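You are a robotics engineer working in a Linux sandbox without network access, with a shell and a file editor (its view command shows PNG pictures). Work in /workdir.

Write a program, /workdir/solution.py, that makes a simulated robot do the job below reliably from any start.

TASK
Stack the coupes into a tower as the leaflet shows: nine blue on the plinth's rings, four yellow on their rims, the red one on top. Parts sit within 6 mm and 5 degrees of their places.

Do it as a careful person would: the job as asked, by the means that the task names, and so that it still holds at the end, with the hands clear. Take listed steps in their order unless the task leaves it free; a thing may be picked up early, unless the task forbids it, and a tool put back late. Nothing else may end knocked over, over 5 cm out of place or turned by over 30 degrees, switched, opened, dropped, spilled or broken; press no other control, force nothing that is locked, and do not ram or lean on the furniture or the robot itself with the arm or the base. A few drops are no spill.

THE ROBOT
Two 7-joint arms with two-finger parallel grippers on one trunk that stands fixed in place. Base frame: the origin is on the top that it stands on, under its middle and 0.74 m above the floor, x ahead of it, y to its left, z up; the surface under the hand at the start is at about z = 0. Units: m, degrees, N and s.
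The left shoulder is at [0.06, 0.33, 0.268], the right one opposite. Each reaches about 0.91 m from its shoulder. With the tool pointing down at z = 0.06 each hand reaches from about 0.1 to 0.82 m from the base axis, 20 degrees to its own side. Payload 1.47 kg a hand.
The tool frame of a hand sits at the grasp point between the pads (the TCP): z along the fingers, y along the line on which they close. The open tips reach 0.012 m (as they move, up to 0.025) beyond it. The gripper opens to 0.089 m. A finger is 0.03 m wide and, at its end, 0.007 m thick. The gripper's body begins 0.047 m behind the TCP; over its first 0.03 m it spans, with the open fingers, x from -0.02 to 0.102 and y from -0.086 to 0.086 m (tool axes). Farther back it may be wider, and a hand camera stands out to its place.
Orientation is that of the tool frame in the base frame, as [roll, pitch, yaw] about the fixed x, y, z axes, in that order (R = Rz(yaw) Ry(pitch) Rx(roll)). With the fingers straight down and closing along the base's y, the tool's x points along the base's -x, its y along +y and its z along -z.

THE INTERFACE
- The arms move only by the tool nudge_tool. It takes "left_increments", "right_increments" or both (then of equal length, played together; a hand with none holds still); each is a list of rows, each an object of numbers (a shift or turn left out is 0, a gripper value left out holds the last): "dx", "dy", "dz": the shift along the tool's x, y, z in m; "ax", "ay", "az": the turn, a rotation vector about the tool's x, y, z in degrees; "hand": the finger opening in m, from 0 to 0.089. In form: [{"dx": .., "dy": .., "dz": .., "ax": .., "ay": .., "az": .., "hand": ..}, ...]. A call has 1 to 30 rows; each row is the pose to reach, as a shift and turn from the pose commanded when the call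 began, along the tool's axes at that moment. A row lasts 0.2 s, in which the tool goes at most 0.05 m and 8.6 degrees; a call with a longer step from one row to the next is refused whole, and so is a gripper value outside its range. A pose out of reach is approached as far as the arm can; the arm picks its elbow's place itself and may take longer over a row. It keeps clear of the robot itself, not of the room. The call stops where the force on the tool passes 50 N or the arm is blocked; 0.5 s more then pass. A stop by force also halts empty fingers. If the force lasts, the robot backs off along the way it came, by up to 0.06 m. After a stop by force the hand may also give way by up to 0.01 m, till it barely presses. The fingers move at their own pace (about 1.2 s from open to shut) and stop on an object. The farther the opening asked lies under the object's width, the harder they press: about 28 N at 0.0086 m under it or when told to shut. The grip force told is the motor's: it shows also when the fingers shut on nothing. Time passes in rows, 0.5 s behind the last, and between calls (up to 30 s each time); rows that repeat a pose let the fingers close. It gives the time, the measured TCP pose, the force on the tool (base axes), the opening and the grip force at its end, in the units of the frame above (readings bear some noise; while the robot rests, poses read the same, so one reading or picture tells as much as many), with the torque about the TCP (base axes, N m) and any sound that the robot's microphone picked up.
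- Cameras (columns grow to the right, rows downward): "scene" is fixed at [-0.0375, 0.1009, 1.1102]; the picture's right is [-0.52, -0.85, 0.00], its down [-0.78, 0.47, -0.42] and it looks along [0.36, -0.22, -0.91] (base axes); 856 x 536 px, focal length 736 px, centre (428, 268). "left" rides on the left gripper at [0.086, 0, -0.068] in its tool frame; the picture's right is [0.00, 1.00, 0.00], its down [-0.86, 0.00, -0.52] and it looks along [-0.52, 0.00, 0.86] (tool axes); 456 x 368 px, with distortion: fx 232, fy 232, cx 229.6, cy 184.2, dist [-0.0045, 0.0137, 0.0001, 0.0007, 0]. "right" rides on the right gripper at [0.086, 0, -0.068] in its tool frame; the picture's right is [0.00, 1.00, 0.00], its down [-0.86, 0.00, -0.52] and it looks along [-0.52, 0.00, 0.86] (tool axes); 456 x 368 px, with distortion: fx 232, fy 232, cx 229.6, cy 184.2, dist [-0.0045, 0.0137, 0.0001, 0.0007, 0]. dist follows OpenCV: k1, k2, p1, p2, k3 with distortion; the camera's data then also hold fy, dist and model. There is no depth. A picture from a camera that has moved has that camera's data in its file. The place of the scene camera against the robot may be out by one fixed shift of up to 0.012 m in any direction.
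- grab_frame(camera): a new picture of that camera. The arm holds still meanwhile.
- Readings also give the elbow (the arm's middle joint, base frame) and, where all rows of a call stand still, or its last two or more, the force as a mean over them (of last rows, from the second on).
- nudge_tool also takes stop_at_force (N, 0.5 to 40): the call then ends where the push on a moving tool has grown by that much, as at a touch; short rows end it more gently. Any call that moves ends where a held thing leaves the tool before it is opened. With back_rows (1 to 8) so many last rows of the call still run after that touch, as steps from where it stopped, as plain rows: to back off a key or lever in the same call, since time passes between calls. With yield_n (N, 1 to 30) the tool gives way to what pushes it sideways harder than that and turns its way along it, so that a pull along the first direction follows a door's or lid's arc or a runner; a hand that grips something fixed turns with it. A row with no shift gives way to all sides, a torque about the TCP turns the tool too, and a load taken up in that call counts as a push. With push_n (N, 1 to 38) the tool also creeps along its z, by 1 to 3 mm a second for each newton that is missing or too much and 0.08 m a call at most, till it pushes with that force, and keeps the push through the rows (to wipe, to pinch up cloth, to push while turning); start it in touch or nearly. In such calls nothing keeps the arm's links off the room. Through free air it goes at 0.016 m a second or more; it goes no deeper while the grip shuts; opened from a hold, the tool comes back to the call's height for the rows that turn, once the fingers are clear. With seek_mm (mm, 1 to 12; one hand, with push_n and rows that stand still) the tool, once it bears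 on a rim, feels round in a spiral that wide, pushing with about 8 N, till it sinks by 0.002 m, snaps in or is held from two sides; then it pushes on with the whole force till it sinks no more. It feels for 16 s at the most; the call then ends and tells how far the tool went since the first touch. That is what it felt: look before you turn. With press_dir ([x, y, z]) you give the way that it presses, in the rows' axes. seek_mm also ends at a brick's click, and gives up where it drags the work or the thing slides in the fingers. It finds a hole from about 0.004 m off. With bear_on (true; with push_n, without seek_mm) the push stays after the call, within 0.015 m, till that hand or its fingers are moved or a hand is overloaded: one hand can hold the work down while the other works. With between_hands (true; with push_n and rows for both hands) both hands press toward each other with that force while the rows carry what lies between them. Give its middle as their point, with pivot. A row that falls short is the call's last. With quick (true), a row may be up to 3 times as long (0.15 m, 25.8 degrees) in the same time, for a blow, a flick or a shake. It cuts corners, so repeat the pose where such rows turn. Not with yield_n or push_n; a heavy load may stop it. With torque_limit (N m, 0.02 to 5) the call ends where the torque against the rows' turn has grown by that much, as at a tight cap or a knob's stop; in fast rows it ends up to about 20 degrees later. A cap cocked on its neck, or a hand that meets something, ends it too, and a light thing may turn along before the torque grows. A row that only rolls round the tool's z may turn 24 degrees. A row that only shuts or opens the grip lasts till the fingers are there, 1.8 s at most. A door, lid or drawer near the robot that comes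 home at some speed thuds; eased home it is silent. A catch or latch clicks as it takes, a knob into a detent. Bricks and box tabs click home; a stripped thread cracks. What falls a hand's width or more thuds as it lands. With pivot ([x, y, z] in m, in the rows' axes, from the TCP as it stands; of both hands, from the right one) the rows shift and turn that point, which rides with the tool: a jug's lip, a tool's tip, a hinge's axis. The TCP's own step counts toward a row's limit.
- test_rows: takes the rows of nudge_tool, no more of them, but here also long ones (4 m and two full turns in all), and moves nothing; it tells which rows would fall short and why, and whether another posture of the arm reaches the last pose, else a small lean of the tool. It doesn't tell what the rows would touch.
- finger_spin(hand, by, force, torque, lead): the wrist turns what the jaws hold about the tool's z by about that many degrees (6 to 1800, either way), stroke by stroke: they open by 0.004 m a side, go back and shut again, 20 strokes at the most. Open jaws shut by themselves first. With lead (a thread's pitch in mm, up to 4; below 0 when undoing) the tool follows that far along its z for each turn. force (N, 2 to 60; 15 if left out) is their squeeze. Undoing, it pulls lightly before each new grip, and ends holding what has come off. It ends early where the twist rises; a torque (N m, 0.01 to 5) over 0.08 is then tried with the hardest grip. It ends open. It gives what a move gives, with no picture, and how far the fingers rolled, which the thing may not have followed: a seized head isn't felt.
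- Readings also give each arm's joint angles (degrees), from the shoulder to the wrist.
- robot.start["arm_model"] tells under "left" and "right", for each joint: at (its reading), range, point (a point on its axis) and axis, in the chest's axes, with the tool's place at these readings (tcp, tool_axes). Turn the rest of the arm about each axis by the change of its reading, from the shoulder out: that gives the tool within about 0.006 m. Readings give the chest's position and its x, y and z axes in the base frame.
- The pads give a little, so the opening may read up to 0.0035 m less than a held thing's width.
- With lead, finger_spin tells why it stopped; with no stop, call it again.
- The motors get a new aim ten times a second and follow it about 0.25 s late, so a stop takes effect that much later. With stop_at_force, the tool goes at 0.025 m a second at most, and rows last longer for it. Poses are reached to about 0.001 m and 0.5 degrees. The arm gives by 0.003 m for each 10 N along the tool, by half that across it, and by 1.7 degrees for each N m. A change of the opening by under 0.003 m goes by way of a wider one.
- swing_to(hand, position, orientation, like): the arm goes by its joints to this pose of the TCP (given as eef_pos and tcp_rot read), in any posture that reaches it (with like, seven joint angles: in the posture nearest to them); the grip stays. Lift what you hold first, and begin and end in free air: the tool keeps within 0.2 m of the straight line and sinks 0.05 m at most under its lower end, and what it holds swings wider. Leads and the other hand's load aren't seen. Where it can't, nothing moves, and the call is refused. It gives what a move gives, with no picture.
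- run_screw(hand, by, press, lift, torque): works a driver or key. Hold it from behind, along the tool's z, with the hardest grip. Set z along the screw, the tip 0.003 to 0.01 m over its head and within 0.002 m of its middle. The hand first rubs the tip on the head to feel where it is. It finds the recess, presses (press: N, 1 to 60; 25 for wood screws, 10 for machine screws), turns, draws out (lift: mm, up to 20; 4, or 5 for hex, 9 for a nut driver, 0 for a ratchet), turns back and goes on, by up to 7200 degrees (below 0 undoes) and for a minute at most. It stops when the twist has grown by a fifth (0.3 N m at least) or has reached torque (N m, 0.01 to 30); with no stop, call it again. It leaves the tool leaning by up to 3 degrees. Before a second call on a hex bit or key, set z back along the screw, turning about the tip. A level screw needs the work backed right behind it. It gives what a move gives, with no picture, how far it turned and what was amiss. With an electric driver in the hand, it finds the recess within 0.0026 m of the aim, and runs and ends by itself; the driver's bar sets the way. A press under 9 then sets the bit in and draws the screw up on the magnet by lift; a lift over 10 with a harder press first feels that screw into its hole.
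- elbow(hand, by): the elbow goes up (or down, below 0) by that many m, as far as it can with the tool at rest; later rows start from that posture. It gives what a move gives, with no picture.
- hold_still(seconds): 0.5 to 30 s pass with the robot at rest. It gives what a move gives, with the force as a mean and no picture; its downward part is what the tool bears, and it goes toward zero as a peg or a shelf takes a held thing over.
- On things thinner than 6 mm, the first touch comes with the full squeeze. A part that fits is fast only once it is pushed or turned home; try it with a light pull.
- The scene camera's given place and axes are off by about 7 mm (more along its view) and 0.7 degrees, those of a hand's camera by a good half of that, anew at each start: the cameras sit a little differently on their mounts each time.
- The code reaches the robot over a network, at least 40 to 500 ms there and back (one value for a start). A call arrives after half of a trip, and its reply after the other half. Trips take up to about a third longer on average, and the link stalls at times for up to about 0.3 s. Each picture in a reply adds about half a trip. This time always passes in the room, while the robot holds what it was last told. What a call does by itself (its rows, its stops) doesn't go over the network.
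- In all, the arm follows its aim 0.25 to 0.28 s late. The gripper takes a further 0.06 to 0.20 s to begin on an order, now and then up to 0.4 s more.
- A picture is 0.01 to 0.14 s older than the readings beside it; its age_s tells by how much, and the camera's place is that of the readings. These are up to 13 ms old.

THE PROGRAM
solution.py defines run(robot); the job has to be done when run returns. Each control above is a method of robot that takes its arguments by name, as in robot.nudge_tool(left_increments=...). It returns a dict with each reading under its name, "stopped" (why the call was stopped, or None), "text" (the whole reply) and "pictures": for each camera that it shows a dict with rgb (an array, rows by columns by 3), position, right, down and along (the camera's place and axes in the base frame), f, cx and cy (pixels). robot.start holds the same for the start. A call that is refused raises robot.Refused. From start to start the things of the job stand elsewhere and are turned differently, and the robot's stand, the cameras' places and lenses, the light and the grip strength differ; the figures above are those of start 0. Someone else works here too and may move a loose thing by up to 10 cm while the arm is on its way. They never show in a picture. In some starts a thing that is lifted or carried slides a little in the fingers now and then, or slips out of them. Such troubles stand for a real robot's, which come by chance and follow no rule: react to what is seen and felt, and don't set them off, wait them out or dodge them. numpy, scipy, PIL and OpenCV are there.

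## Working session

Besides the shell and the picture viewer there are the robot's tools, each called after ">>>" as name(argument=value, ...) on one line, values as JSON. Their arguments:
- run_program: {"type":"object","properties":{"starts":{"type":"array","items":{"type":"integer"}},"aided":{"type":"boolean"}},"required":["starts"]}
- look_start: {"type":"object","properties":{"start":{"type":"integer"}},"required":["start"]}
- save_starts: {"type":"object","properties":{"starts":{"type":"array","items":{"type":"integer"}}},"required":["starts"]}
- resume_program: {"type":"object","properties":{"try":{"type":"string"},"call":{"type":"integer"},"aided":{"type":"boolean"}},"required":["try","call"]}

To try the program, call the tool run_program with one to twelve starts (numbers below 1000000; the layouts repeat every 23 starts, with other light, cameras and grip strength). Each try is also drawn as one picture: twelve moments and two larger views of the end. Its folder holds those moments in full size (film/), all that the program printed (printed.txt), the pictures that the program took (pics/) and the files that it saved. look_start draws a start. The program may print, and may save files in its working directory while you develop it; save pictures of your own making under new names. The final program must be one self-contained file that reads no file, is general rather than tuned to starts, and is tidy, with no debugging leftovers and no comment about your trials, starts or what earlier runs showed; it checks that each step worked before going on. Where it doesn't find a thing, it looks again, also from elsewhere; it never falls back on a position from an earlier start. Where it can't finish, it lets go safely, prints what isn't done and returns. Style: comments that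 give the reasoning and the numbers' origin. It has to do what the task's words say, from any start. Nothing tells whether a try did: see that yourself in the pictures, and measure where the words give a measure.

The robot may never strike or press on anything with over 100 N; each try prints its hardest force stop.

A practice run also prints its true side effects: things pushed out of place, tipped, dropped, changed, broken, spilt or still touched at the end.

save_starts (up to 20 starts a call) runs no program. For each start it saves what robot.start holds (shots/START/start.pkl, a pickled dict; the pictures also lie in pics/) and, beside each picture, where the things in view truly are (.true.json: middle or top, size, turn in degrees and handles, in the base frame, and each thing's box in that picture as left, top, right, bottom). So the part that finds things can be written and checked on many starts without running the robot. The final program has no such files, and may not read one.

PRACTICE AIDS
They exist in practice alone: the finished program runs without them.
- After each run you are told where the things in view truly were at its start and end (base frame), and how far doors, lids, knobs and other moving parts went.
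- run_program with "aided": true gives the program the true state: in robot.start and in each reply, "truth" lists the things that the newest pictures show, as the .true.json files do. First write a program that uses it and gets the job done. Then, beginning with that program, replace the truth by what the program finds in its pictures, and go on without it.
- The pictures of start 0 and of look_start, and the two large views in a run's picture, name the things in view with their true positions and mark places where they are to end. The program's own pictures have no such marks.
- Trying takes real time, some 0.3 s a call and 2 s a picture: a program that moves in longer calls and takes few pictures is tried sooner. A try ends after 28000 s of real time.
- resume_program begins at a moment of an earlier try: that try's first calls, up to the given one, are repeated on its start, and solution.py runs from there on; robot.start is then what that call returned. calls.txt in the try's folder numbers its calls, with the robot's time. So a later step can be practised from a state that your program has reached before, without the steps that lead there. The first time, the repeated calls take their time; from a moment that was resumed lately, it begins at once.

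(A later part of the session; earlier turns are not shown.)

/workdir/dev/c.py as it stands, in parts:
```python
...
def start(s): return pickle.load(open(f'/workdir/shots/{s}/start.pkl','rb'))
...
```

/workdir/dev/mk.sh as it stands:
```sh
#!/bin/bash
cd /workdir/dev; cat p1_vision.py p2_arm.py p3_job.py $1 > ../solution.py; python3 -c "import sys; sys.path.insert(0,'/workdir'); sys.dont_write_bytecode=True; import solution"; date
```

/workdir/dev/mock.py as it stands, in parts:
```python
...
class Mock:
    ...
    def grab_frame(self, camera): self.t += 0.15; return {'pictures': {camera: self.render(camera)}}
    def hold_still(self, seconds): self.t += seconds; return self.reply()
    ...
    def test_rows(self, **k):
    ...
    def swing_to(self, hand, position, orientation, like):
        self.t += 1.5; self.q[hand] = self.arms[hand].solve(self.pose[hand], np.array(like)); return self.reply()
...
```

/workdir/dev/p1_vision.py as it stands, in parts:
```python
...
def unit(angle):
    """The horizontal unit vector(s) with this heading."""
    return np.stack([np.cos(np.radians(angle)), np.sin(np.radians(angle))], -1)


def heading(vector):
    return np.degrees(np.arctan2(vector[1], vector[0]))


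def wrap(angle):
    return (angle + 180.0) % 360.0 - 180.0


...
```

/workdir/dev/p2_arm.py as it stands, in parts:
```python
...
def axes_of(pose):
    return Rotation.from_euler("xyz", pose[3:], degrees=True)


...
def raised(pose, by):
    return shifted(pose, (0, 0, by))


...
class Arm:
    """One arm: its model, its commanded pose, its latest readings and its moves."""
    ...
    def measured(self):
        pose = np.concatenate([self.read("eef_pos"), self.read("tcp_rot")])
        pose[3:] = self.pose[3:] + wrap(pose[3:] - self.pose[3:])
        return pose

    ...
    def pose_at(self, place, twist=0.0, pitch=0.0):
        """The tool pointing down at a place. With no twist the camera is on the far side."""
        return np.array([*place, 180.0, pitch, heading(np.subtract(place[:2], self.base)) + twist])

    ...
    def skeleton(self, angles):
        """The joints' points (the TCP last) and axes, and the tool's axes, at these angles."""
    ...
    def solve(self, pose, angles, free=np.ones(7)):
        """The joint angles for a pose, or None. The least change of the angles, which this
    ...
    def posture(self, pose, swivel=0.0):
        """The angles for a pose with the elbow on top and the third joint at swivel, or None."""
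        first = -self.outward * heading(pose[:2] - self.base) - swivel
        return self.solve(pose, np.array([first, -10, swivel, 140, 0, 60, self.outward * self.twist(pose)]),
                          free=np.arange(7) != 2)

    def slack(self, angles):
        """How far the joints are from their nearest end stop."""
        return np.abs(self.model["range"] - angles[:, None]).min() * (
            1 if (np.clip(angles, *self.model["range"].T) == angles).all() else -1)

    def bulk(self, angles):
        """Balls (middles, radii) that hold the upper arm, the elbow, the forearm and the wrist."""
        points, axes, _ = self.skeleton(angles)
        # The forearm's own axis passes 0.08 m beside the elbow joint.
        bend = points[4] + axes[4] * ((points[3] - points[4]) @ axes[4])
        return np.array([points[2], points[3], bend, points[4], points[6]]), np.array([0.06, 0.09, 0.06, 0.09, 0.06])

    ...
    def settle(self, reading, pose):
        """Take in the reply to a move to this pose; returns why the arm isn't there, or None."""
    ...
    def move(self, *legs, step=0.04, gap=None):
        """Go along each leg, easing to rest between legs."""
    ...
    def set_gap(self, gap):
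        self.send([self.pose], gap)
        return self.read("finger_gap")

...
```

View /workdir/runs/011_start5/film.png

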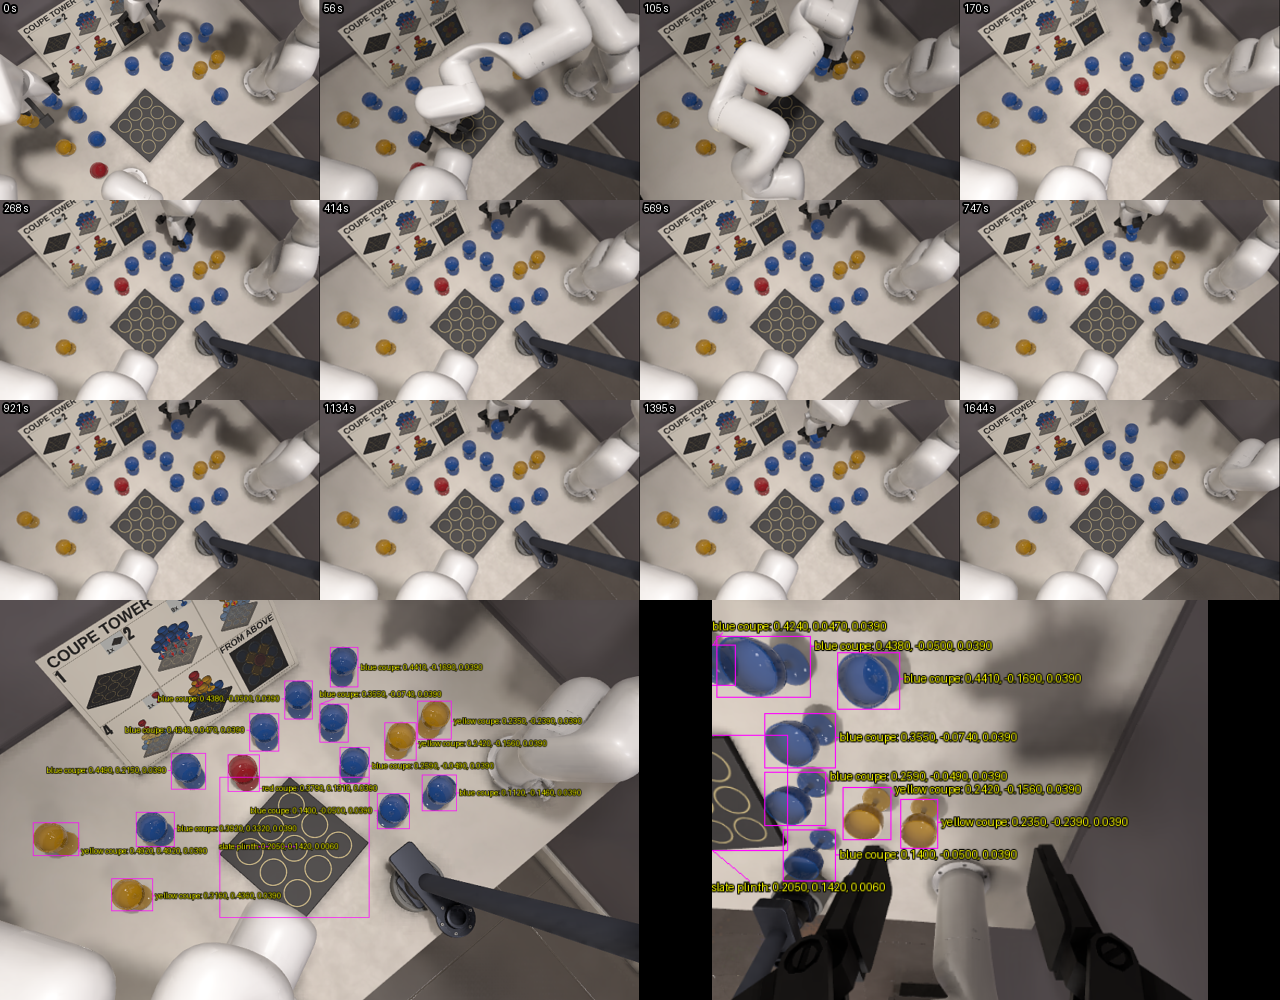

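```bash
cd /workdir/dev; python3 - <<'E'
import pickle,numpy as np,sys,types
sys.path.insert(0,'/workdir'); import solution as S
from scipy.spatial.transform import Rotation as Rot
np.set_printoptions(suppress=True,linewidth=200,precision=2)
L=pickle.load(open('/workdir/runs/011_start6/log.pkl','rb'))
print(L[21][2])
print(L[15][2]); print(L[17][2]); print(L[18][2])
st=L[0][2]; rob=types.SimpleNamespace(start=st)
print(st['arm_model']['right'])
arm=S.Arm(rob,'right')
r=L[20][2]; q=np.array(r['right_joint angles']); p0=np.r_[r['right_eef_pos'],r['right_tcp_rot']]; R0=S.axes_of(p0)
for row in L[22][1]['right_increments']:
    e=(R0*Rot.from_rotvec([row[k] for k in('ax','ay','az')],degrees=True)).as_euler('xyz',degrees=True)
    p=np.r_[p0[:3]+R0.apply([row[k] for k in('dx','dy','dz')]),e]
    q=arm.solve(p,q); print(p,q.round(),arm.bulk(q)[0][1:4].round(2).tolist())
E
```

```text
{'stopped': None, 'text': 'every row is in reach', 'every row is in reach': '', 'truth': [{'name': 'slate plinth', 'centre': [0.225, 0.137, 0.006], 'size': [0.21, 0.21, 0.012], 'yaw': 3.0, 'tilt': 0, 'foot_top_z': [0.0, 0.012]}, {'name': 'blue coupe', 'centre': [0.356, 0.443, 0.039], 'size': [0.056, 0.056, 0.078], 'yaw': -153.0, 'tilt': 0, 'foot_top_z': [0.0, 0.078]}, {'name': 'blue coupe', 'centre': [0.427, -0.286, 0.039], 'size': [0.056, 0.056, 0.078], 'yaw': 89.0, 'tilt': 0, 'foot_top_z': [0.0, 0.078]}, {'name': 'blue coupe', 'centre': [0.368, -0.142, 0.039], 'size': [0.056, 0.056, 0.078], 'yaw': 0.0, 'tilt': 0, 'foot_top_z': [0.0, 0.078]}, {'name': 'blue coupe', 'centre': [0.401, 0.567, 0.039], 'size': [0.056, 0.056, 0.078], 'yaw': 43.0, 'tilt': 0, 'foot_top_z': [0.0, 0.078]}, {'name': 'blue coupe', 'centre': [0.343, -0.047, 0.039], 'size': [0.056, 0.056, 0.078], 'yaw': -164.0, 'tilt': 0, 'foot_top_z':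 [0.0, 0.078]}, {'name': 'blue coupe', 'centre': [0.348, 0.355, 0.039], 'size': [0.056, 0.056, 0.078], 'yaw': -7.0, 'tilt': 0, 'foot_top_z': [0.0, 0.078]}, {'name': 'blue coupe', 'centre': [0.234, -0.083, 0.039], 'size': [0.056, 0.056, 0.078], 'yaw': 161.0, 'tilt': 0, 'foot_top_z': [0.0, 0.078]}, {'name': 'blue coupe', 'centre': [0.19, 0.326, 0.039], 'size': [0.056, 0.056, 0.078], 'yaw': 146.0, 'tilt': 0, 'foot_top_z': [0.0, 0.078]}, {'name': 'blue coupe', 'centre': [0.117, -0.129, 0.039], 'size': [0.056, 0.056, 0.078], 'yaw': 53.0, 'tilt': 0, 'foot_top_z': [0.0, 0.078]}, {'name': 'yellow coupe', 'centre': [0.236, 0.471, 0.039], 'size': [0.056, 0.056, 0.078], 'yaw': 129.0, 'tilt': 0, 'foot_top_z': [0.0, 0.078]}, {'name': 'yellow coupe', 'centre': [0.137, -0.231, 0.039], 'size': [0.056, 0.056, 0.078], 'yaw': -44.0, 'tilt': 0, 'foot_top_z': [0.0, 0.078]}, {'name': 'yellow coupe', 'centre': [0.455, 0.401, 0.039], 'size': [0.056, 0.056, 0.078], 'yaw': -96.0, 'tilt': 0, 'foot_top_z': [0.0, 0.078]}, {'name': 'yellow coupe', 'centre': [0.446, 0.139, 0.039], 'size': [0.056, 0.056, 0.078], 'yaw': 24.0, 'tilt': 0, 'foot_top_z': [0.0, 0.078]}, {'name': 'red coupe', 'centre': [0.444, -0.011, 0.039], 'size': [0.056, 0.056, 0.078], 'yaw': 26.0, 'tilt': 0, 'foot_top_z': [0.0, 0.078]}], 'pictures': {}}
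{'stopped': None, 'text': 'left hand would fall short: row 28, 29 (row 28: joint 7 at its end (1 is at the shoulder); short by 0.007 m and 121.0 degrees; another posture of the arm reaches the last pose)', 'left hand would fall short': 'row 28, 29 (row 28: joint 7 at its end (1 is at the shoulder); short by 0.007 m and 121.0 degrees; another posture of the arm reaches the last pose)', 'truth': [{'name': 'slate plinth', 'centre': [0.225, 0.137, 0.006], 'size': [0.21, 0.21, 0.012], 'yaw': 3.0, 'tilt': 0, 'foot_top_z': [0.0, 0.012]}, {'name': 'blue coupe', 'centre': [0.356, 0.443, 0.039], 'size': [0.056, 0.056, 0.078], 'yaw': -153.0, 'tilt': 0, 'foot_top_z': [0.0, 0.078]}, {'name': 'blue coupe', 'centre': [0.427, -0.286, 0.039], 'size': [0.056, 0.056, 0.078], 'yaw': 89.0, 'tilt': 0, 'foot_top_z': [0.0, 0.078]}, {'name': 'blue coupe', 'centre': [0.368, -0.142, 0.039], 'size': [0.056, 0.056, 0.078], 'yaw': 0.0, 'tilt': 0, 'foot_top_z': [0.0, 0.078]}, {'name': 'blue coupe', 'centre': [0.401, 0.567, 0.039], 'size': [0.056, 0.056, 0.078], 'yaw': 43.0, 'tilt': 0, 'foot_top_z': [0.0, 0.078]}, {'name': 'blue coupe', 'centre': [0.343, -0.047, 0.039], 'size': [0.056, 0.056, 0.078], 'yaw': -164.0, 'tilt': 0, 'foot_top_z': [0.0, 0.078]}, {'name': 'blue coupe', 'centre': [0.348, 0.355, 0.039], 'size': [0.056, 0.056, 0.078], 'yaw': -7.0, 'tilt': 0, 'foot_top_z': [0.0, 0.078]}, {'name': 'blue coupe', 'centre': [0.234, -0.083, 0.039], 'size': [0.056, 0.056, 0.078], 'yaw': 161.0, 'tilt': 0, 'foot_top_z': [0.0, 0.078]}, {'name': 'blue coupe', 'centre': [0.19, 0.326, 0.039], 'size': [0.056, 0.056, 0.078], 'yaw': 146.0, 'tilt': 0, 'foot_top_z': [0.0, 0.078]}, {'name': 'blue coupe', 'centre': [0.117, -0.129, 0.039], 'size': [0.056, 0.056, 0.078], 'yaw': 53.0, 'tilt': 0, 'foot_top_z': [0.0, 0.078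]}, {'name': 'yellow coupe', 'centre': [0.236, 0.471, 0.039], 'size': [0.056, 0.056, 0.078], 'yaw': 129.0, 'tilt': 0, 'foot_top_z': [0.0, 0.078]}, {'name': 'yellow coupe', 'centre': [0.137, -0.231, 0.039], 'size': [0.056, 0.056, 0.078], 'yaw': -44.0, 'tilt': 0, 'foot_top_z': [0.0, 0.078]}, {'name': 'yellow coupe', 'centre': [0.455, 0.401, 0.039], 'size': [0.056, 0.056, 0.078], 'yaw': -96.0, 'tilt': 0, 'foot_top_z': [0.0, 0.078]}, {'name': 'yellow coupe', 'centre': [0.446, 0.139, 0.039], 'size': [0.056, 0.056, 0.078], 'yaw': 24.0, 'tilt': 0, 'foot_top_z': [0.0, 0.078]}, {'name': 'red coupe', 'centre': [0.444, -0.011, 0.039], 'size': [0.056, 0.056, 0.078], 'yaw': 26.0, 'tilt': 0, 'foot_top_z': [0.0, 0.078]}, {'name': 'leaflet', 'centre': [0.609, 0.1, 0.133], 'size': [0.42, 0.193, 0.265], 'yaw': -90.0, 'tilt': 0, 'foot_top_z': [0.0, 0.265]}], 'pictures': {}}
{'stopped': None, 'text': "left hand would fall short: row 28, 29, 30 (row 28: the arm would meet the robot's body; short by 0.007 m and 109.0 degrees; another posture of the arm reaches the last pose)", 'left hand would fall short': "row 28, 29, 30 (row 28: the arm would meet the robot's body; short by 0.007 m and 109.0 degrees; another posture of the arm reaches the last pose)", 'truth': [{'name': 'slate plinth', 'centre': [0.225, 0.137, 0.006], 'size': [0.21, 0.21, 0.012], 'yaw': 3.0, 'tilt': 0, 'foot_top_z': [0.0, 0.012]}, {'name': 'blue coupe', 'centre': [0.356, 0.443, 0.039], 'size': [0.056, 0.056, 0.078], 'yaw': -153.0, 'tilt': 0, 'foot_top_z': [0.0, 0.078]}, {'name': 'blue coupe', 'centre': [0.427, -0.286, 0.039], 'size': [0.056, 0.056, 0.078], 'yaw': 89.0, 'tilt': 0, 'foot_top_z': [0.0, 0.078]}, {'name': 'blue coupe', 'centre': [0.368, -0.142, 0.039], 'size': [0.056, 0.056, 0.078], 'yaw': 0.0, 'tilt': 0, 'foot_top_z':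 [0.0, 0.078]}, {'name': 'blue coupe', 'centre': [0.401, 0.567, 0.039], 'size': [0.056, 0.056, 0.078], 'yaw': 43.0, 'tilt': 0, 'foot_top_z': [0.0, 0.078]}, {'name': 'blue coupe', 'centre': [0.343, -0.047, 0.039], 'size': [0.056, 0.056, 0.078], 'yaw': -164.0, 'tilt': 0, 'foot_top_z': [0.0, 0.078]}, {'name': 'blue coupe', 'centre': [0.348, 0.355, 0.039], 'size': [0.056, 0.056, 0.078], 'yaw': -7.0, 'tilt': 0, 'foot_top_z': [0.0, 0.078]}, {'name': 'blue coupe', 'centre': [0.234, -0.083, 0.039], 'size': [0.056, 0.056, 0.078], 'yaw': 161.0, 'tilt': 0, 'foot_top_z': [0.0, 0.078]}, {'name': 'blue coupe', 'centre': [0.19, 0.326, 0.039], 'size': [0.056, 0.056, 0.078], 'yaw': 146.0, 'tilt': 0, 'foot_top_z': [0.0, 0.078]}, {'name': 'blue coupe', 'centre': [0.117, -0.129, 0.039], 'size': [0.056, 0.056, 0.078], 'yaw': 53.0, 'tilt': 0, 'foot_top_z': [0.0, 0.078]}, {'name': 'yellow coupe', 'centre': [0.236, 0.471, 0.039], 'size': [0.056, 0.056, 0.078], 'yaw': 129.0, 'tilt': 0, 'foot_top_z': [0.0, 0.078]}, {'name': 'yellow coupe', 'centre': [0.137, -0.231, 0.039], 'size': [0.056, 0.056, 0.078], 'yaw': -44.0, 'tilt': 0, 'foot_top_z': [0.0, 0.078]}, {'name': 'yellow coupe', 'centre': [0.455, 0.401, 0.039], 'size': [0.056, 0.056, 0.078], 'yaw': -96.0, 'tilt': 0, 'foot_top_z': [0.0, 0.078]}, {'name': 'yellow coupe', 'centre': [0.446, 0.139, 0.039], 'size': [0.056, 0.056, 0.078], 'yaw': 24.0, 'tilt': 0, 'foot_top_z': [0.0, 0.078]}, {'name': 'red coupe', 'centre': [0.444, -0.011, 0.039], 'size': [0.056, 0.056, 0.078], 'yaw': 26.0, 'tilt': 0, 'foot_top_z': [0.0, 0.078]}, {'name': 'leaflet', 'centre': [0.609, 0.1, 0.133], 'size': [0.42, 0.193, 0.265], 'yaw': -90.0, 'tilt': 0, 'foot_top_z': [0.0, 0.265]}], 'pictures': {}}
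{'stopped': None, 'text': 'every row is in reach', 'every row is in reach': '', 'truth': [{'name': 'slate plinth', 'centre': [0.225, 0.137, 0.006], 'size': [0.21, 0.21, 0.012], 'yaw': 3.0, 'tilt': 0, 'foot_top_z': [0.0, 0.012]}, {'name': 'blue coupe', 'centre': [0.356, 0.443, 0.039], 'size': [0.056, 0.056, 0.078], 'yaw': -153.0, 'tilt': 0, 'foot_top_z': [0.0, 0.078]}, {'name': 'blue coupe', 'centre': [0.427, -0.286, 0.039], 'size': [0.056, 0.056, 0.078], 'yaw': 89.0, 'tilt': 0, 'foot_top_z': [0.0, 0.078]}, {'name': 'blue coupe', 'centre': [0.368, -0.142, 0.039], 'size': [0.056, 0.056, 0.078], 'yaw': 0.0, 'tilt': 0, 'foot_top_z': [0.0, 0.078]}, {'name': 'blue coupe', 'centre': [0.401, 0.567, 0.039], 'size': [0.056, 0.056, 0.078], 'yaw': 43.0, 'tilt': 0, 'foot_top_z': [0.0, 0.078]}, {'name': 'blue coupe', 'centre': [0.343, -0.047, 0.039], 'size': [0.056, 0.056, 0.078], 'yaw': -164.0, 'tilt': 0, 'foot_top_z': [0.0, 0.078]}, {'name': 'blue coupe', 'centre': [0.348, 0.355, 0.039], 'size': [0.056, 0.056, 0.078], 'yaw': -7.0, 'tilt': 0, 'foot_top_z': [0.0, 0.078]}, {'name': 'blue coupe', 'centre': [0.234, -0.083, 0.039], 'size': [0.056, 0.056, 0.078], 'yaw': 161.0, 'tilt': 0, 'foot_top_z': [0.0, 0.078]}, {'name': 'blue coupe', 'centre': [0.19, 0.326, 0.039], 'size': [0.056, 0.056, 0.078], 'yaw': 146.0, 'tilt': 0, 'foot_top_z': [0.0, 0.078]}, {'name': 'blue coupe', 'centre': [0.117, -0.129, 0.039], 'size': [0.056, 0.056, 0.078], 'yaw': 53.0, 'tilt': 0, 'foot_top_z': [0.0, 0.078]}, {'name': 'yellow coupe', 'centre': [0.236, 0.471, 0.039], 'size': [0.056, 0.056, 0.078], 'yaw': 129.0, 'tilt': 0, 'foot_top_z': [0.0, 0.078]}, {'name': 'yellow coupe', 'centre': [0.137, -0.231, 0.039], 'size': [0.056, 0.056, 0.078], 'yaw': -44.0, 'tilt': 0, 'foot_top_z': [0.0, 0.078]}, {'name': 'yellow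 coupe', 'centre': [0.455, 0.401, 0.039], 'size': [0.056, 0.056, 0.078], 'yaw': -96.0, 'tilt': 0, 'foot_top_z': [0.0, 0.078]}, {'name': 'yellow coupe', 'centre': [0.446, 0.139, 0.039], 'size': [0.056, 0.056, 0.078], 'yaw': 24.0, 'tilt': 0, 'foot_top_z': [0.0, 0.078]}, {'name': 'red coupe', 'centre': [0.444, -0.011, 0.039], 'size': [0.056, 0.056, 0.078], 'yaw': 26.0, 'tilt': 0, 'foot_top_z': [0.0, 0.078]}, {'name': 'leaflet', 'centre': [0.609, 0.1, 0.133], 'size': [0.42, 0.193, 0.265], 'yaw': -90.0, 'tilt': 0, 'foot_top_z': [0.0, 0.265]}], 'pictures': {}}
{'at': [44.83, 3.8, 3.97, 94.67, -0.27, 81.54, -131.16], 'range': [[-175.0, 175.0], [-116.0, 118.0], [-175.0, 175.0], [-3.0, 181.0], [-175.0, 175.0], [-95.0, 178.0], [-175.0, 175.0]], 'point': [[0.06, -0.33, 0.0], [0.06, -0.33, 0.0], [0.0738, -0.3163, 0.2924], [0.1083, -0.2769, 0.2889], [0.3391, -0.0136, 0.3152], [0.3391, -0.0136, 0.3152], [0.3892, 0.0436, 0.2182]], 'axis': [[0.0, 0.0, 1.0], [-0.7049, 0.7093, 0.0], [0.047, 0.0467, 0.9978], [-0.7522, 0.6589, 0.0046], [0.6513, 0.7445, -0.1471], [-0.7527, 0.6584, -0.0001], [0.0001, 0.0001, -1.0]], 'slides': [False, False, False, False, False, False, False], 'tcp': [0.3892, 0.0436, 0.0684], 'tool_axes': [[-1.0, 0.0003, -0.0001], [0.0003, 1.0, 0.0001], [0.0001, 0.0001, -1.0]]}
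[  0.4   -0.29   0.32 180.    -0.     9.25] [ 10. -27.  -2. 128.  -1.  80.  -1.] [[-0.03, -0.35, 0.55], [-0.01, -0.35, 0.63], [0.32, -0.3, 0.57]]
[  0.4   -0.27   0.32 180.    -0.    17.36] [ 12. -27.  -1. 127.  -1.  80.  -6.] [[-0.02, -0.35, 0.55], [-0.01, -0.35, 0.63], [0.32, -0.28, 0.57]]
[  0.39  -0.24   0.32 179.99  -0.    25.46] [ 15. -26.  -0. 127.  -0.  79. -11.] [[-0.02, -0.35, 0.55], [-0.0, -0.35, 0.63], [0.32, -0.26, 0.57]]
[  0.39  -0.22   0.32 179.99  -0.    33.56] [ 18. -25.   1. 126.   0.  79. -15.] [[-0.01, -0.35, 0.56], [0.0, -0.35, 0.63], [0.32, -0.24, 0.57]]
[  0.39  -0.19   0.32 179.99  -0.    41.67] [ 20. -23.   2. 124.   1.  79. -20.] [[-0.0, -0.35, 0.56], [0.01, -0.35, 0.63], [0.32, -0.22, 0.57]]
[  0.39  -0.17   0.32 179.99   0.    49.77] [ 23. -21.   3. 123.   1.  78. -25.] [[0.01, -0.35, 0.56], [0.02, -0.34, 0.64], [0.32, -0.2, 0.57]]
[  0.39  -0.15   0.32 179.98   0.    57.88] [ 25. -19.   4. 121.   1.  78. -30.] [[0.02, -0.35, 0.56], [0.03, -0.34, 0.64], [0.33, -0.18, 0.57]]
[  0.39  -0.12   0.32 179.98   0.    65.98] [ 27. -16.   5. 119.   1.  78. -35.] [[0.03, -0.34, 0.56], [0.04, -0.33, 0.64], [0.33, -0.16, 0.57]]
[  0.39  -0.09   0.32 179.98   0.01  74.08] [ 29. -14.   6. 116.   1.  78. -40.] [[0.04, -0.34, 0.56], [0.05, -0.32, 0.64], [0.33, -0.14, 0.57]]
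[  0.39  -0.07   0.32 179.98   0.01  82.19] [ 31. -12.   7. 115.   2.  78. -45.] [[0.05, -0.33, 0.57], [0.06, -0.32, 0.64], [0.32, -0.11, 0.57]]
[  0.38  -0.04   0.32 179.98   0.01  90.29] [ 33. -11.   8. 113.   2.  77. -49.] [[0.05, -0.33, 0.57], [0.06, -0.31, 0.64], [0.32, -0.09, 0.57]]
[  0.36  -0.02   0.32 179.98   0.01  98.4 ] [ 35.  -9.  10. 111.   2.  77. -54.] [[0.06, -0.32, 0.57], [0.07, -0.31, 0.64], [0.31, -0.07, 0.57]]
[  0.35   0.     0.32 179.98   0.01 106.5 ] [ 37.  -7.  11. 110.   1.  78. -59.] [[0.07, -0.31, 0.57], [0.07, -0.3, 0.64], [0.3, -0.05, 0.57]]
[  0.34   0.03   0.32 179.98   0.01 114.6 ] [ 39.  -5.  13. 107.   1.  78. -64.] [[0.07, -0.31, 0.56], [0.08, -0.29, 0.64], [0.29, -0.03, 0.57]]
[  0.33   0.05   0.32 179.98   0.02 122.71] [ 40.  -3.  14. 105.   1.  78. -68.] [[0.08, -0.3, 0.56], [0.09, -0.28, 0.64], [0.28, -0.01, 0.57]]
[  0.32   0.08   0.32 179.98   0.02 130.81] [ 42.  -0.  16. 102.   0.  78. -73.] [[0.09, -0.29, 0.56], [0.1, -0.27, 0.64], [0.28, 0.01, 0.57]]
[  0.3    0.1    0.32 179.99   0.02 138.92] [ 44.   3.  17.  98.  -1.  79. -78.] [[0.1, -0.27, 0.56], [0.11, -0.26, 0.63], [0.27, 0.03, 0.57]]
[  0.29   0.13   0.32 179.99   0.02 147.02] [ 45.   7.  19.  94.  -2.  79. -82.] [[0.11, -0.26, 0.55], [0.11, -0.25, 0.63], [0.26, 0.06, 0.57]]
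[  0.28   0.15   0.32 179.99   0.02 155.12] [ 47.  10.  21.  90.  -4.  80. -87.] [[0.12, -0.24, 0.55], [0.12, -0.23, 0.62], [0.25, 0.08, 0.57]]
[  0.26   0.18   0.32 179.99   0.02 163.23] [ 49.  15.  23.  85.  -6.  82. -91.] [[0.12, -0.23, 0.54], [0.13, -0.22, 0.62], [0.24, 0.11, 0.57]]
[  0.25   0.2    0.32 179.99   0.02 168.49] [ 51.  18.  24.  81.  -7.  83. -94.] [[0.13, -0.21, 0.53], [0.14, -0.21, 0.61], [0.23, 0.12, 0.57]]
[  0.25   0.2    0.32 179.99   0.02 170.52] [ 52.  19.  24.  79.  -8.  84. -95.] [[0.13, -0.21, 0.53], [0.14, -0.2, 0.61], [0.23, 0.13, 0.57]]
[  0.25   0.2    0.3  179.99   0.02 170.52] [ 51.  19.  24.  83.  -8.  80. -95.] [[0.13, -0.21, 0.53], [0.14, -0.2, 0.61], [0.23, 0.13, 0.55]]
[  0.25   0.2    0.26 179.99   0.02 170.52] [ 51.  19.  24.  89.  -8.  73. -95.] [[0.13, -0.21, 0.53], [0.15, -0.19, 0.6], [0.23, 0.13, 0.5]]
[  0.25   0.2    0.23 179.99   0.02 170.52] [ 51.  19.  24.  93.  -8.  69. -95.] [[0.13, -0.21, 0.53], [0.15, -0.18, 0.6], [0.23, 0.13, 0.48]]
[  0.25   0.2    0.22 179.99   0.02 170.52] [ 51.  20.  24.  94.  -8.  68. -94.] [[0.14, -0.2, 0.53], [0.15, -0.18, 0.6], [0.23, 0.13, 0.47]]
```

```bash
cd /workdir/dev; cat > /tmp/swing.py <<'E'
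import pickle,numpy as np,sys,types,glob
sys.path.insert(0,'/workdir'); import solution as S
from scipy.spatial.transform import Rotation as Rot
np.set_printoptions(suppress=True,linewidth=220,precision=2)
for f in sys.argv[1:]:
    L=pickle.load(open(f+'/log.pkl','rb'))
    st=L[0][2]; rob=types.SimpleNamespace(start=st)
    arms={s:S.Arm(rob,s) for s in('left','right')}
    r=st; cnt=0
    for i,(n,k,rep) in enumerate(L):
        if n=='nudge_tool' and 'refused' not in rep and not rep['stopped']:
            s='left' if 'left_increments' in k else 'right'; arm=arms[s]; o='left' if s=='right' else 'right'
            q0=q=np.array(r[s+'_joint angles']); p0=np.r_[r[s+'_eef_pos'],r[s+'_tcp_rot']]; R0=S.axes_of(p0); sl=99
            for row in k[s+'_increments']:
                e=(R0*Rot.from_rotvec([row[k] for k in('ax','ay','az')],degrees=True)).as_euler('xyz',degrees=True)
                p=np.r_[p0[:3]+R0.apply([row[k] for k in('dx','dy','dz')]),e]
                q=arm.solve(p,q)
                if q is None: break
                sl=min(sl,arm.slack(q))
            q1=np.array(rep[s+'_joint angles']); cnt+=1
            if q is None or np.abs(q-q1).max()>5: print(f[-8:],i,s,len(k[s+'_increments']),'dt %.1f'%(rep['t']-r['t']),'from',p0[:3],q0.round(),'to',p[:3],'model',None if q is None else q.round(),'real',q1.round(),'slack',round(sl))
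        if 'left_eef_pos' in rep: r=rep
    print(f,cnt,'calls')
E
python3 /tmp/swing.py ../runs/011_start2 ../runs/011_start3 ../runs/011_start5 ../runs/011_start6; cut -c1-230 ../runs/011_start5/printed.txt | head -70
```

```text
1_start2 76 left 9 dt 3.1 from [0.07 0.2  0.11] [ 46. -59.  44. 170.  30.  84. -30.] to [0.07 0.21 0.08] model [ 49. -57.  48. 175.  35.  77. -29.] real [ 58. -51.  36. 176.  25.  72. -21.] slack 6
../runs/011_start2 127 calls
../runs/011_start3 181 calls
../runs/011_start5 415 calls
../runs/011_start6 7 calls
[7] cal left -100 0.24 209 [ 0.2054  0.1387 11.2992]
[10] cal left 0 0.27 216 [ 0.2079  0.1408 11.342 ]
[13] cal left 100 0.24 211 [ 0.2057  0.1433 11.3575]
[19] cal right -100 0.25 209 [ 0.2043  0.1458 11.3903]
[23] cal right 0 0.18 192 [ 0.2013  0.1403 11.3263]
[24]    test_rows: right hand would fall short: row 7, 8, 9, 10, 11, 12, 13, 14 (row 7: the arm would meet the other arm; short by 0.006 m and 5.0 degrees; no clear posture reaches the last pose from here; it does with 
[25]    test_rows: right hand would fall short: row 8, 9, 10, 11 (row 8: the arm would meet the other arm; short by 0.01 m and 7.0 degrees; no clear posture reaches the last pose from here; it does with the tool turned 
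[28] cal right 40 0.27 177 [ 0.203   0.1372 11.3674]
[28]   new blue [ 0.359 -0.284  0.   ] scene 1.0
[28]   new blue [0.27  0.327 0.   ] scene 0.98
[28]   new blue [0.393 0.333 0.   ] scene 0.98
[28]   new blue [0.425 0.047 0.   ] scene 0.98
[28]   new blue [ 0.378 -0.189  0.   ] scene 1.0
[28]   new blue [0.45  0.216 0.   ] scene 1.0
[28]   new blue [ 0.357 -0.074  0.   ] scene 0.98
[28]   new blue [ 0.113 -0.147  0.   ] scene 0.98
[28]   new blue [0.498 0.38  0.   ] scene 0.68
[28]   new yellow [0.316 0.436 0.   ] scene 1.0
[28]   new yellow [ 0.237 -0.24   0.   ] scene 1.0
[28]   new yellow [ 0.244 -0.156  0.   ] scene 1.0
[28]   new yellow [0.492 0.493 0.   ] scene 0.65
[28]   new red [0.172 0.385 0.   ] scene 0.96
[28] plinth at [ 0.2056  0.1414 11.4368], rings fit to 0.20 mm; leaflet at [0.518 0.092 0.   ] {'left': array([ 0.8,  2. ,  0.3, -1.7, -2.6, -0.5]), 'right': array([ 2.1, -1.8,  0.8, -3.4, -5.8,  0.5]), 'scene': array([ 1.2, -1.1,
[28] missing [] 14
[28] front [ 1. -1.] -33.56318458616789
[28]    wall 10 21 [ 57. -19.   1. 121.   0.  78. -24.] [  0.26  -0.     0.32 180.02   0.02  81.62]
[28]    wall 15 21 [ 42. -17. -13. 119.  -4.  78.  -7.] [  0.41  -0.15   0.32 180.01   0.01  38.03]
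[28]    wall 10 21 [ 58. -20.   1. 122.   0.  78. -24.] [  0.25  -0.01   0.32 180.02   0.02  83.2 ]
[28]    wall 11 20 [ 55. -17.  -2. 119.  -1.  78. -19.] [  0.3   -0.02   0.32 180.02   0.02  71.53]
[33]   new red [0.172 0.383 0.   ] left 0.72
[35] pick left red [0.1719 0.3832 0.    ] moved [-0.7 -1.9  0. ] 0.72 gap 0.0539 27.7 twist 1 pitch 20.0
[37]   high [ 2.1 -2.4  3.9] tilt 2.6 0.86 gap 0.0539
[39]   held [ 3.  -1.4  4.3] tilt 2.3 0.92 gap 0.0539 plinth 69 [-1.1 -0.8 -0. ]
[43]   down True 1.5 [-0.  -0.5  1.6] tilt 0.7 0.89 stopped in row 7 (left hand): the force on the tool changed by as much as was asked; the c
[46] None: off by [-0.6  0.1  0. ] mm 0.59 left 88.2 [0.38 0.13 0.  ]
[51]   new blue [0.269 0.326 0.   ] left 0.72
[53] pick left blue [0.269  0.3257 0.    ] moved [-0.8 -1.5  0. ] 0.72 gap 0.0545 27.4 twist 0 pitch 20.0
[55]   high [ 0.4 -0.6  6.3] tilt 4.8 0.85 gap 0.0542
[57]   held [ 1.6 -1.7  5.7] tilt 4.2 0.89 gap 0.0542 plinth 0 [0. 0. 0.]
[61]   down True 0.8 [ 0.3 -0.3  1.4] tilt 0.4 0.79 stopped in row 7 (left hand): the force on the tool changed by as much as was asked; the c
[64] None: off by [-1.1  0.8  0. ] mm 0.62 left 118.9 [ 0.26 -0.05  0.  ]
[68]    wall 2 46 [ 40. -18. -11. 119.  -3.  78.   8.] [  0.41  -0.15   0.32 180.     0.04  21.91]
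[68]   no right [ 0.259 -0.049  0.   ] -15 0.0 -> [0.133 0.19  0.012] -115
[68]    wall 2 43 [ 39. -17. -11. 119.  -3.  78.  18.] [  0.41  -0.15   0.32 180.     0.04  11.8 ]
[68]   no right [ 0.259 -0.049  0.   ] -44 0.0 -> [0.133 0.19  0.012] -115
[68]    wall 3 43 [ 39. -19.  -6. 121.  -2.  78.  37.] [  0.38  -0.13   0.32 180.     0.03  -3.11]
[68]   no right [ 0.259 -0.049  0.   ] -74 0.0 -> [0.133 0.19  0.012] -115
[68]    wall 4 44 [ 38. -20.  -3. 122.  -1.  78.  55.] [  0.37  -0.12   0.32 180.     0.03 -20.13]
[68]   no right [ 0.259 -0.049  0.   ] -104 0.0 -> [0.133 0.19  0.012] -115
[68]    wall 2 50 [ 41. -18. -12. 119.  -4.  78.  -2.] [  0.41  -0.15   0.32 180.     0.04  32.15]
[68]   no right [ 0.259 -0.049  0.   ] 15 0.0 -> [0.133 0.19  0.012] -115
[69]    test_rows: right hand would fall short: row 25, 26, 27, 28, 29, 30 (row 25: the arm would meet the other arm; short by 0.019 m and 1.0 degrees; no clear posture reaches the last pose from here; it does with the 
[69]   no right [ 0.357 -0.073  0.   ] -104 0.0 -> [0.133 0.19  0.012] -115
[70]    test_rows: right hand would fall short: row 25, 26, 27, 28, 29, 30 (row 25: the arm would meet the other arm; short by 0.019 m and 0.0 degrees; no clear posture reaches the last pose from here; it does with the 
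[70]   no right [ 0.357 -0.073  0.   ] -74 0.0 -> [0.133 0.19  0.012] -115
[71]    test_rows: right hand would fall short: row 25, 26, 27, 28, 29, 30 (row 25: the arm would meet the other arm; short by 0.017 m and 4.0 degrees; no clear posture reaches the last pose from here; it does with the 
[71]   no right [ 0.357 -0.073  0.   ] 0 0.0 -> [0.133 0.19  0.012] -115
[72]    test_rows: right hand would fall short: row 25, 26, 27, 28, 29, 30 (row 25: the arm would meet the other arm; short by 0.018 m and 3.0 degrees; no clear posture reaches the last pose from here; it does with the 
[72]   no right [ 0.357 -0.073  0.   ] -30 0.0 -> [0.133 0.19  0.012] -115
[73]    test_rows: right hand would fall short: row 25, 26, 27, 28, 29, 30 (row 25: the arm would meet the other arm; short by 0.02 m and 3.0 degrees; no clear posture reaches the last pose from here; it does with the t
[73]   no right [ 0.357 -0.073  0.   ] -134 0.0 -> [0.133 0.19  0.012] -115
[73]    wall 1 45 [ 38. -21. -15. 122.  -5.  78.   5.] [  0.41  -0.2    0.32 180.     0.02  20.  ]
[73]   no right [ 0.377 -0.189  0.   ] 0 0.0 -> [0.133 0.19  0.012] -115
[73]    wall 3 51 [ 33. -18. -14. 119.  -4.  78.  34.] [  0.43  -0.21   0.32 180.     0.04 -12.67]
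[73]   no right [ 0.377 -0.189  0.   ] -74 0.0 -> [0.133 0.19  0.012] -115
[73]    wall 6 55 [ 31. -19. -10. 121.  -4.  78.  57.] [  0.42  -0.21   0.32 180.     0.03 -35.46]
[73]   no right [ 0.377 -0.189  0.   ] -104 0.0 -> [0.133 0.19  0.012] -115
[73]    wall 1 46 [ 35. -18. -15. 119.  -5.  78.  17.] [  0.43  -0.21   0.32 180.     0.03   5.57]
[73]   no right [ 0.377 -0.189  0.   ] -30 0.0 -> [0.133 0.19  0.012] -115
[74]    test_rows: right hand would fall short: row 25, 26, 27, 28, 29, 30 (row 25: the arm would meet the other arm; short by 0.019 m and 2.0 degrees; no clear posture reaches the last pose from here; it does with the 
```

```bash
cd /workdir/dev; cat > exp2.py <<'E'


def dbg(*words): print(*words)


def run(robot):
    import pickle, re
    np.set_printoptions(suppress=True, linewidth=200)
    arms = [Arm(robot, "left"), Arm(robot, "right")]
    for arm in arms:
        arm.move(raised(arm.pose, max(0.36 - arm.pose[2], 0)))
    for arm in arms:
        p = arm.pose_at((*(arm.base + 0.36 * unit(20 * arm.outward)), 0.30))
        arm.settle(robot.swing_to(hand=arm.side, position=p[:3].tolist(), orientation=wrap(p[3:]).tolist(), like=arm.posture(p).tolist()), p)
        arm.pose = arm.measured()
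    for arm in arms:
        arm.set_gap(0.0)
    rd = robot.hold_still(seconds=0.5)
    for arm in arms: arm.reading = rd
    out = {"start": {k: v for k, v in robot.start.items() if k != "pictures"}, "rd": {k: v for k, v in rd.items() if k != "pictures"}, "probes": []}
    robot.grab_frame(camera="scene")
    def probe(arm, via, tip0, direction, length):
        h = heading(direction)
        def pose(tip): return np.array([*(tip - 0.025 * np.append(direction, 0)), 180, -90, h])
        tips = [tip0 + np.append(direction, 0) * s for s in np.linspace(0, length, 29)]
        rows = arm.rows([pose(via)] + [pose(t) for t in tips])
        try: text = robot.test_rows(**{f"{arm.side}_increments": rows})["text"]
        except robot.Refused as e: text = "refused " + str(e)
        out["probes"].append((arm.side, tips[0], np.append(direction, 0), length / 28, text))
        return text
    for arm, target in (arms, arms[::-1]):
        pts = target.skeleton(target.angles)[0]
        bend = target.bulk(target.angles)[0][2]
        chain = np.array([pts[0] * (1, 1, 0), pts[0], pts[2], pts[3], bend, pts[4], pts[6], pts[7]])
        line = np.vstack([np.linspace(a, b, 30) for a, b in zip(chain[:-1], chain[1:])])
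        e = unit(20 * target.outward); d = unit(20 * target.outward + 90 * target.outward)
        n = 0
        for z in np.arange(0.02, 0.74, 0.02):
            for s in np.arange(-0.24, 0.5, 0.02):
                c = np.append(target.base + s * e, z)
                if np.linalg.norm(line - c, axis=1).min() < 0.075:
                    t = probe(arm, np.append(target.base + 0.15 * e - 0.22 * d, 0.3), c - 0.15 * np.append(d, 0), d, 0.154)
                    n += 1
                    if n % 100 == 0: print(arm.side, c.round(2), t[:40], t[t.find("("):][:100])
        pickle.dump(out, open("probes.pkl", "wb"))
    for arm in arms:
        for h in (180, 180 + 25 * arm.outward):
            d = unit(h)
            for z in (0.03, 0.08, 0.13, 0.2, 0.3, 0.45, 0.6):
                for s in np.arange(-0.06, 0.061, 0.02):
                    c = np.append(np.array([-0.03, 0]) + s * unit(h + 90), z)
                    probe(arm, np.append(np.array([-0.03, 0]) - 0.2 * d, 0.15), c - 0.12 * np.append(d, 0), d, 0.154)
    pickle.dump(out, open("probes.pkl", "wb"))
E
./mk.sh exp2.py
```

```text
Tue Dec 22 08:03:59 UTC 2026
```

>>> run_program(starts=[15], aided=true)

```text
start 15: the program ran to its end; ended at 191 s after 1188 calls; force stops 0; side effects: none; picture: runs/012_start15/film.png
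truly, at the start (base frame, m): slate plinth middle [0.294, -0.018, 0.006], turned -90.0 degrees; blue coupe middle [0.446, 0.195, 0.039], turned 55.0 degrees; blue coupe middle [0.034, -0.123, 0.039], turned 176.0 degrees; blue coupe middle [0.33, -0.375, 0.039], turned -77.0 degrees; blue coupe middle [0.212, 0.339, 0.039], turned -96.0 degrees; blue coupe middle [0.341, -0.281, 0.039], turned 147.0 degrees; blue coupe middle [0.221, 0.196, 0.039], turned -22.0 degrees; blue coupe middle [0.149, -0.258, 0.039], turned -66.0 degrees; blue coupe middle [0.461, 0.078, 0.039], turned 27.0 degrees; blue coupe middle [0.446, -0.426, 0.039], turned 180.0 degrees; yellow coupe middle [0.316, 0.244, 0.039], turned 105.0 degrees; yellow coupe middle [0.247, -0.195, 0.039], turned 121.0 degrees; yellow coupe middle [0.212, 0.444, 0.039], turned -159.0 degrees; yellow coupe middle [0.481, -0.166, 0.039], turned 173.0 degrees; red coupe middle [0.139, 0.025, 0.039], turned -165.0 degrees; leaflet middle [0.625, 0.058, 0.133], turned -90.0 degrees
truly, at the end (base frame, m): slate plinth middle [0.294, -0.018, 0.006], turned -90.0 degrees; blue coupe middle [0.446, 0.195, 0.039], turned 55.0 degrees; blue coupe middle [0.034, -0.123, 0.039], turned 176.0 degrees; blue coupe middle [0.33, -0.375, 0.039], turned -77.0 degrees; blue coupe middle [0.212, 0.339, 0.039], turned -96.0 degrees; blue coupe middle [0.341, -0.281, 0.039], turned 147.0 degrees; blue coupe middle [0.221, 0.196, 0.039], turned -22.0 degrees; blue coupe middle [0.149, -0.258, 0.039], turned -66.0 degrees; blue coupe middle [0.461, 0.078, 0.039], turned 27.0 degrees; blue coupe middle [0.446, -0.426, 0.039], turned 180.0 degrees; yellow coupe middle [0.316, 0.244, 0.039], turned 105.0 degrees; yellow coupe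 middle [0.247, -0.195, 0.039], turned 121.0 degrees; yellow coupe middle [0.212, 0.444, 0.039], turned -159.0 degrees; yellow coupe middle [0.481, -0.166, 0.039], turned 173.0 degrees; red coupe middle [0.139, 0.025, 0.039], turned -165.0 degrees
left [ 0.4  -0.45  0.26] every row is in reach h
left [ 0.04 -0.32  0.4 ] left hand would fall short: row 8, 9, 10 (row 8: the arm would meet the other arm; short by 0.005 m and 0.0 degrees; no clear posture reaches
left [-0.03 -0.3   0.52] left hand would fall short: row 14, 15,  (row 14: the arm would meet the other arm; short by 0.006 m and 0.0 degrees; no clear posture reache
left [ 0.32 -0.43  0.58] left hand would fall short: row 20, 21,  (row 20: the arm would meet the other arm; short by 0.007 m and 0.0 degrees; no clear posture reache
right [0.4  0.45 0.26] every row is in reach h
right [0.04 0.32 0.4 ] right hand would fall short: row 8, 9, 1 (row 8: the arm would meet the other arm; short by 0.008 m and 0.0 degrees; no clear posture reaches
right [-0.03  0.3   0.52] right hand would fall short: row 14, 15, (row 14: the arm would meet the other arm; short by 0.008 m and 0.0 degrees; no clear posture reache
right [0.34 0.43 0.58] right hand would fall short: row 20, 21, (row 20: the arm would meet the other arm; short by 0.006 m and 0.0 degrees; no clear posture reache
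```

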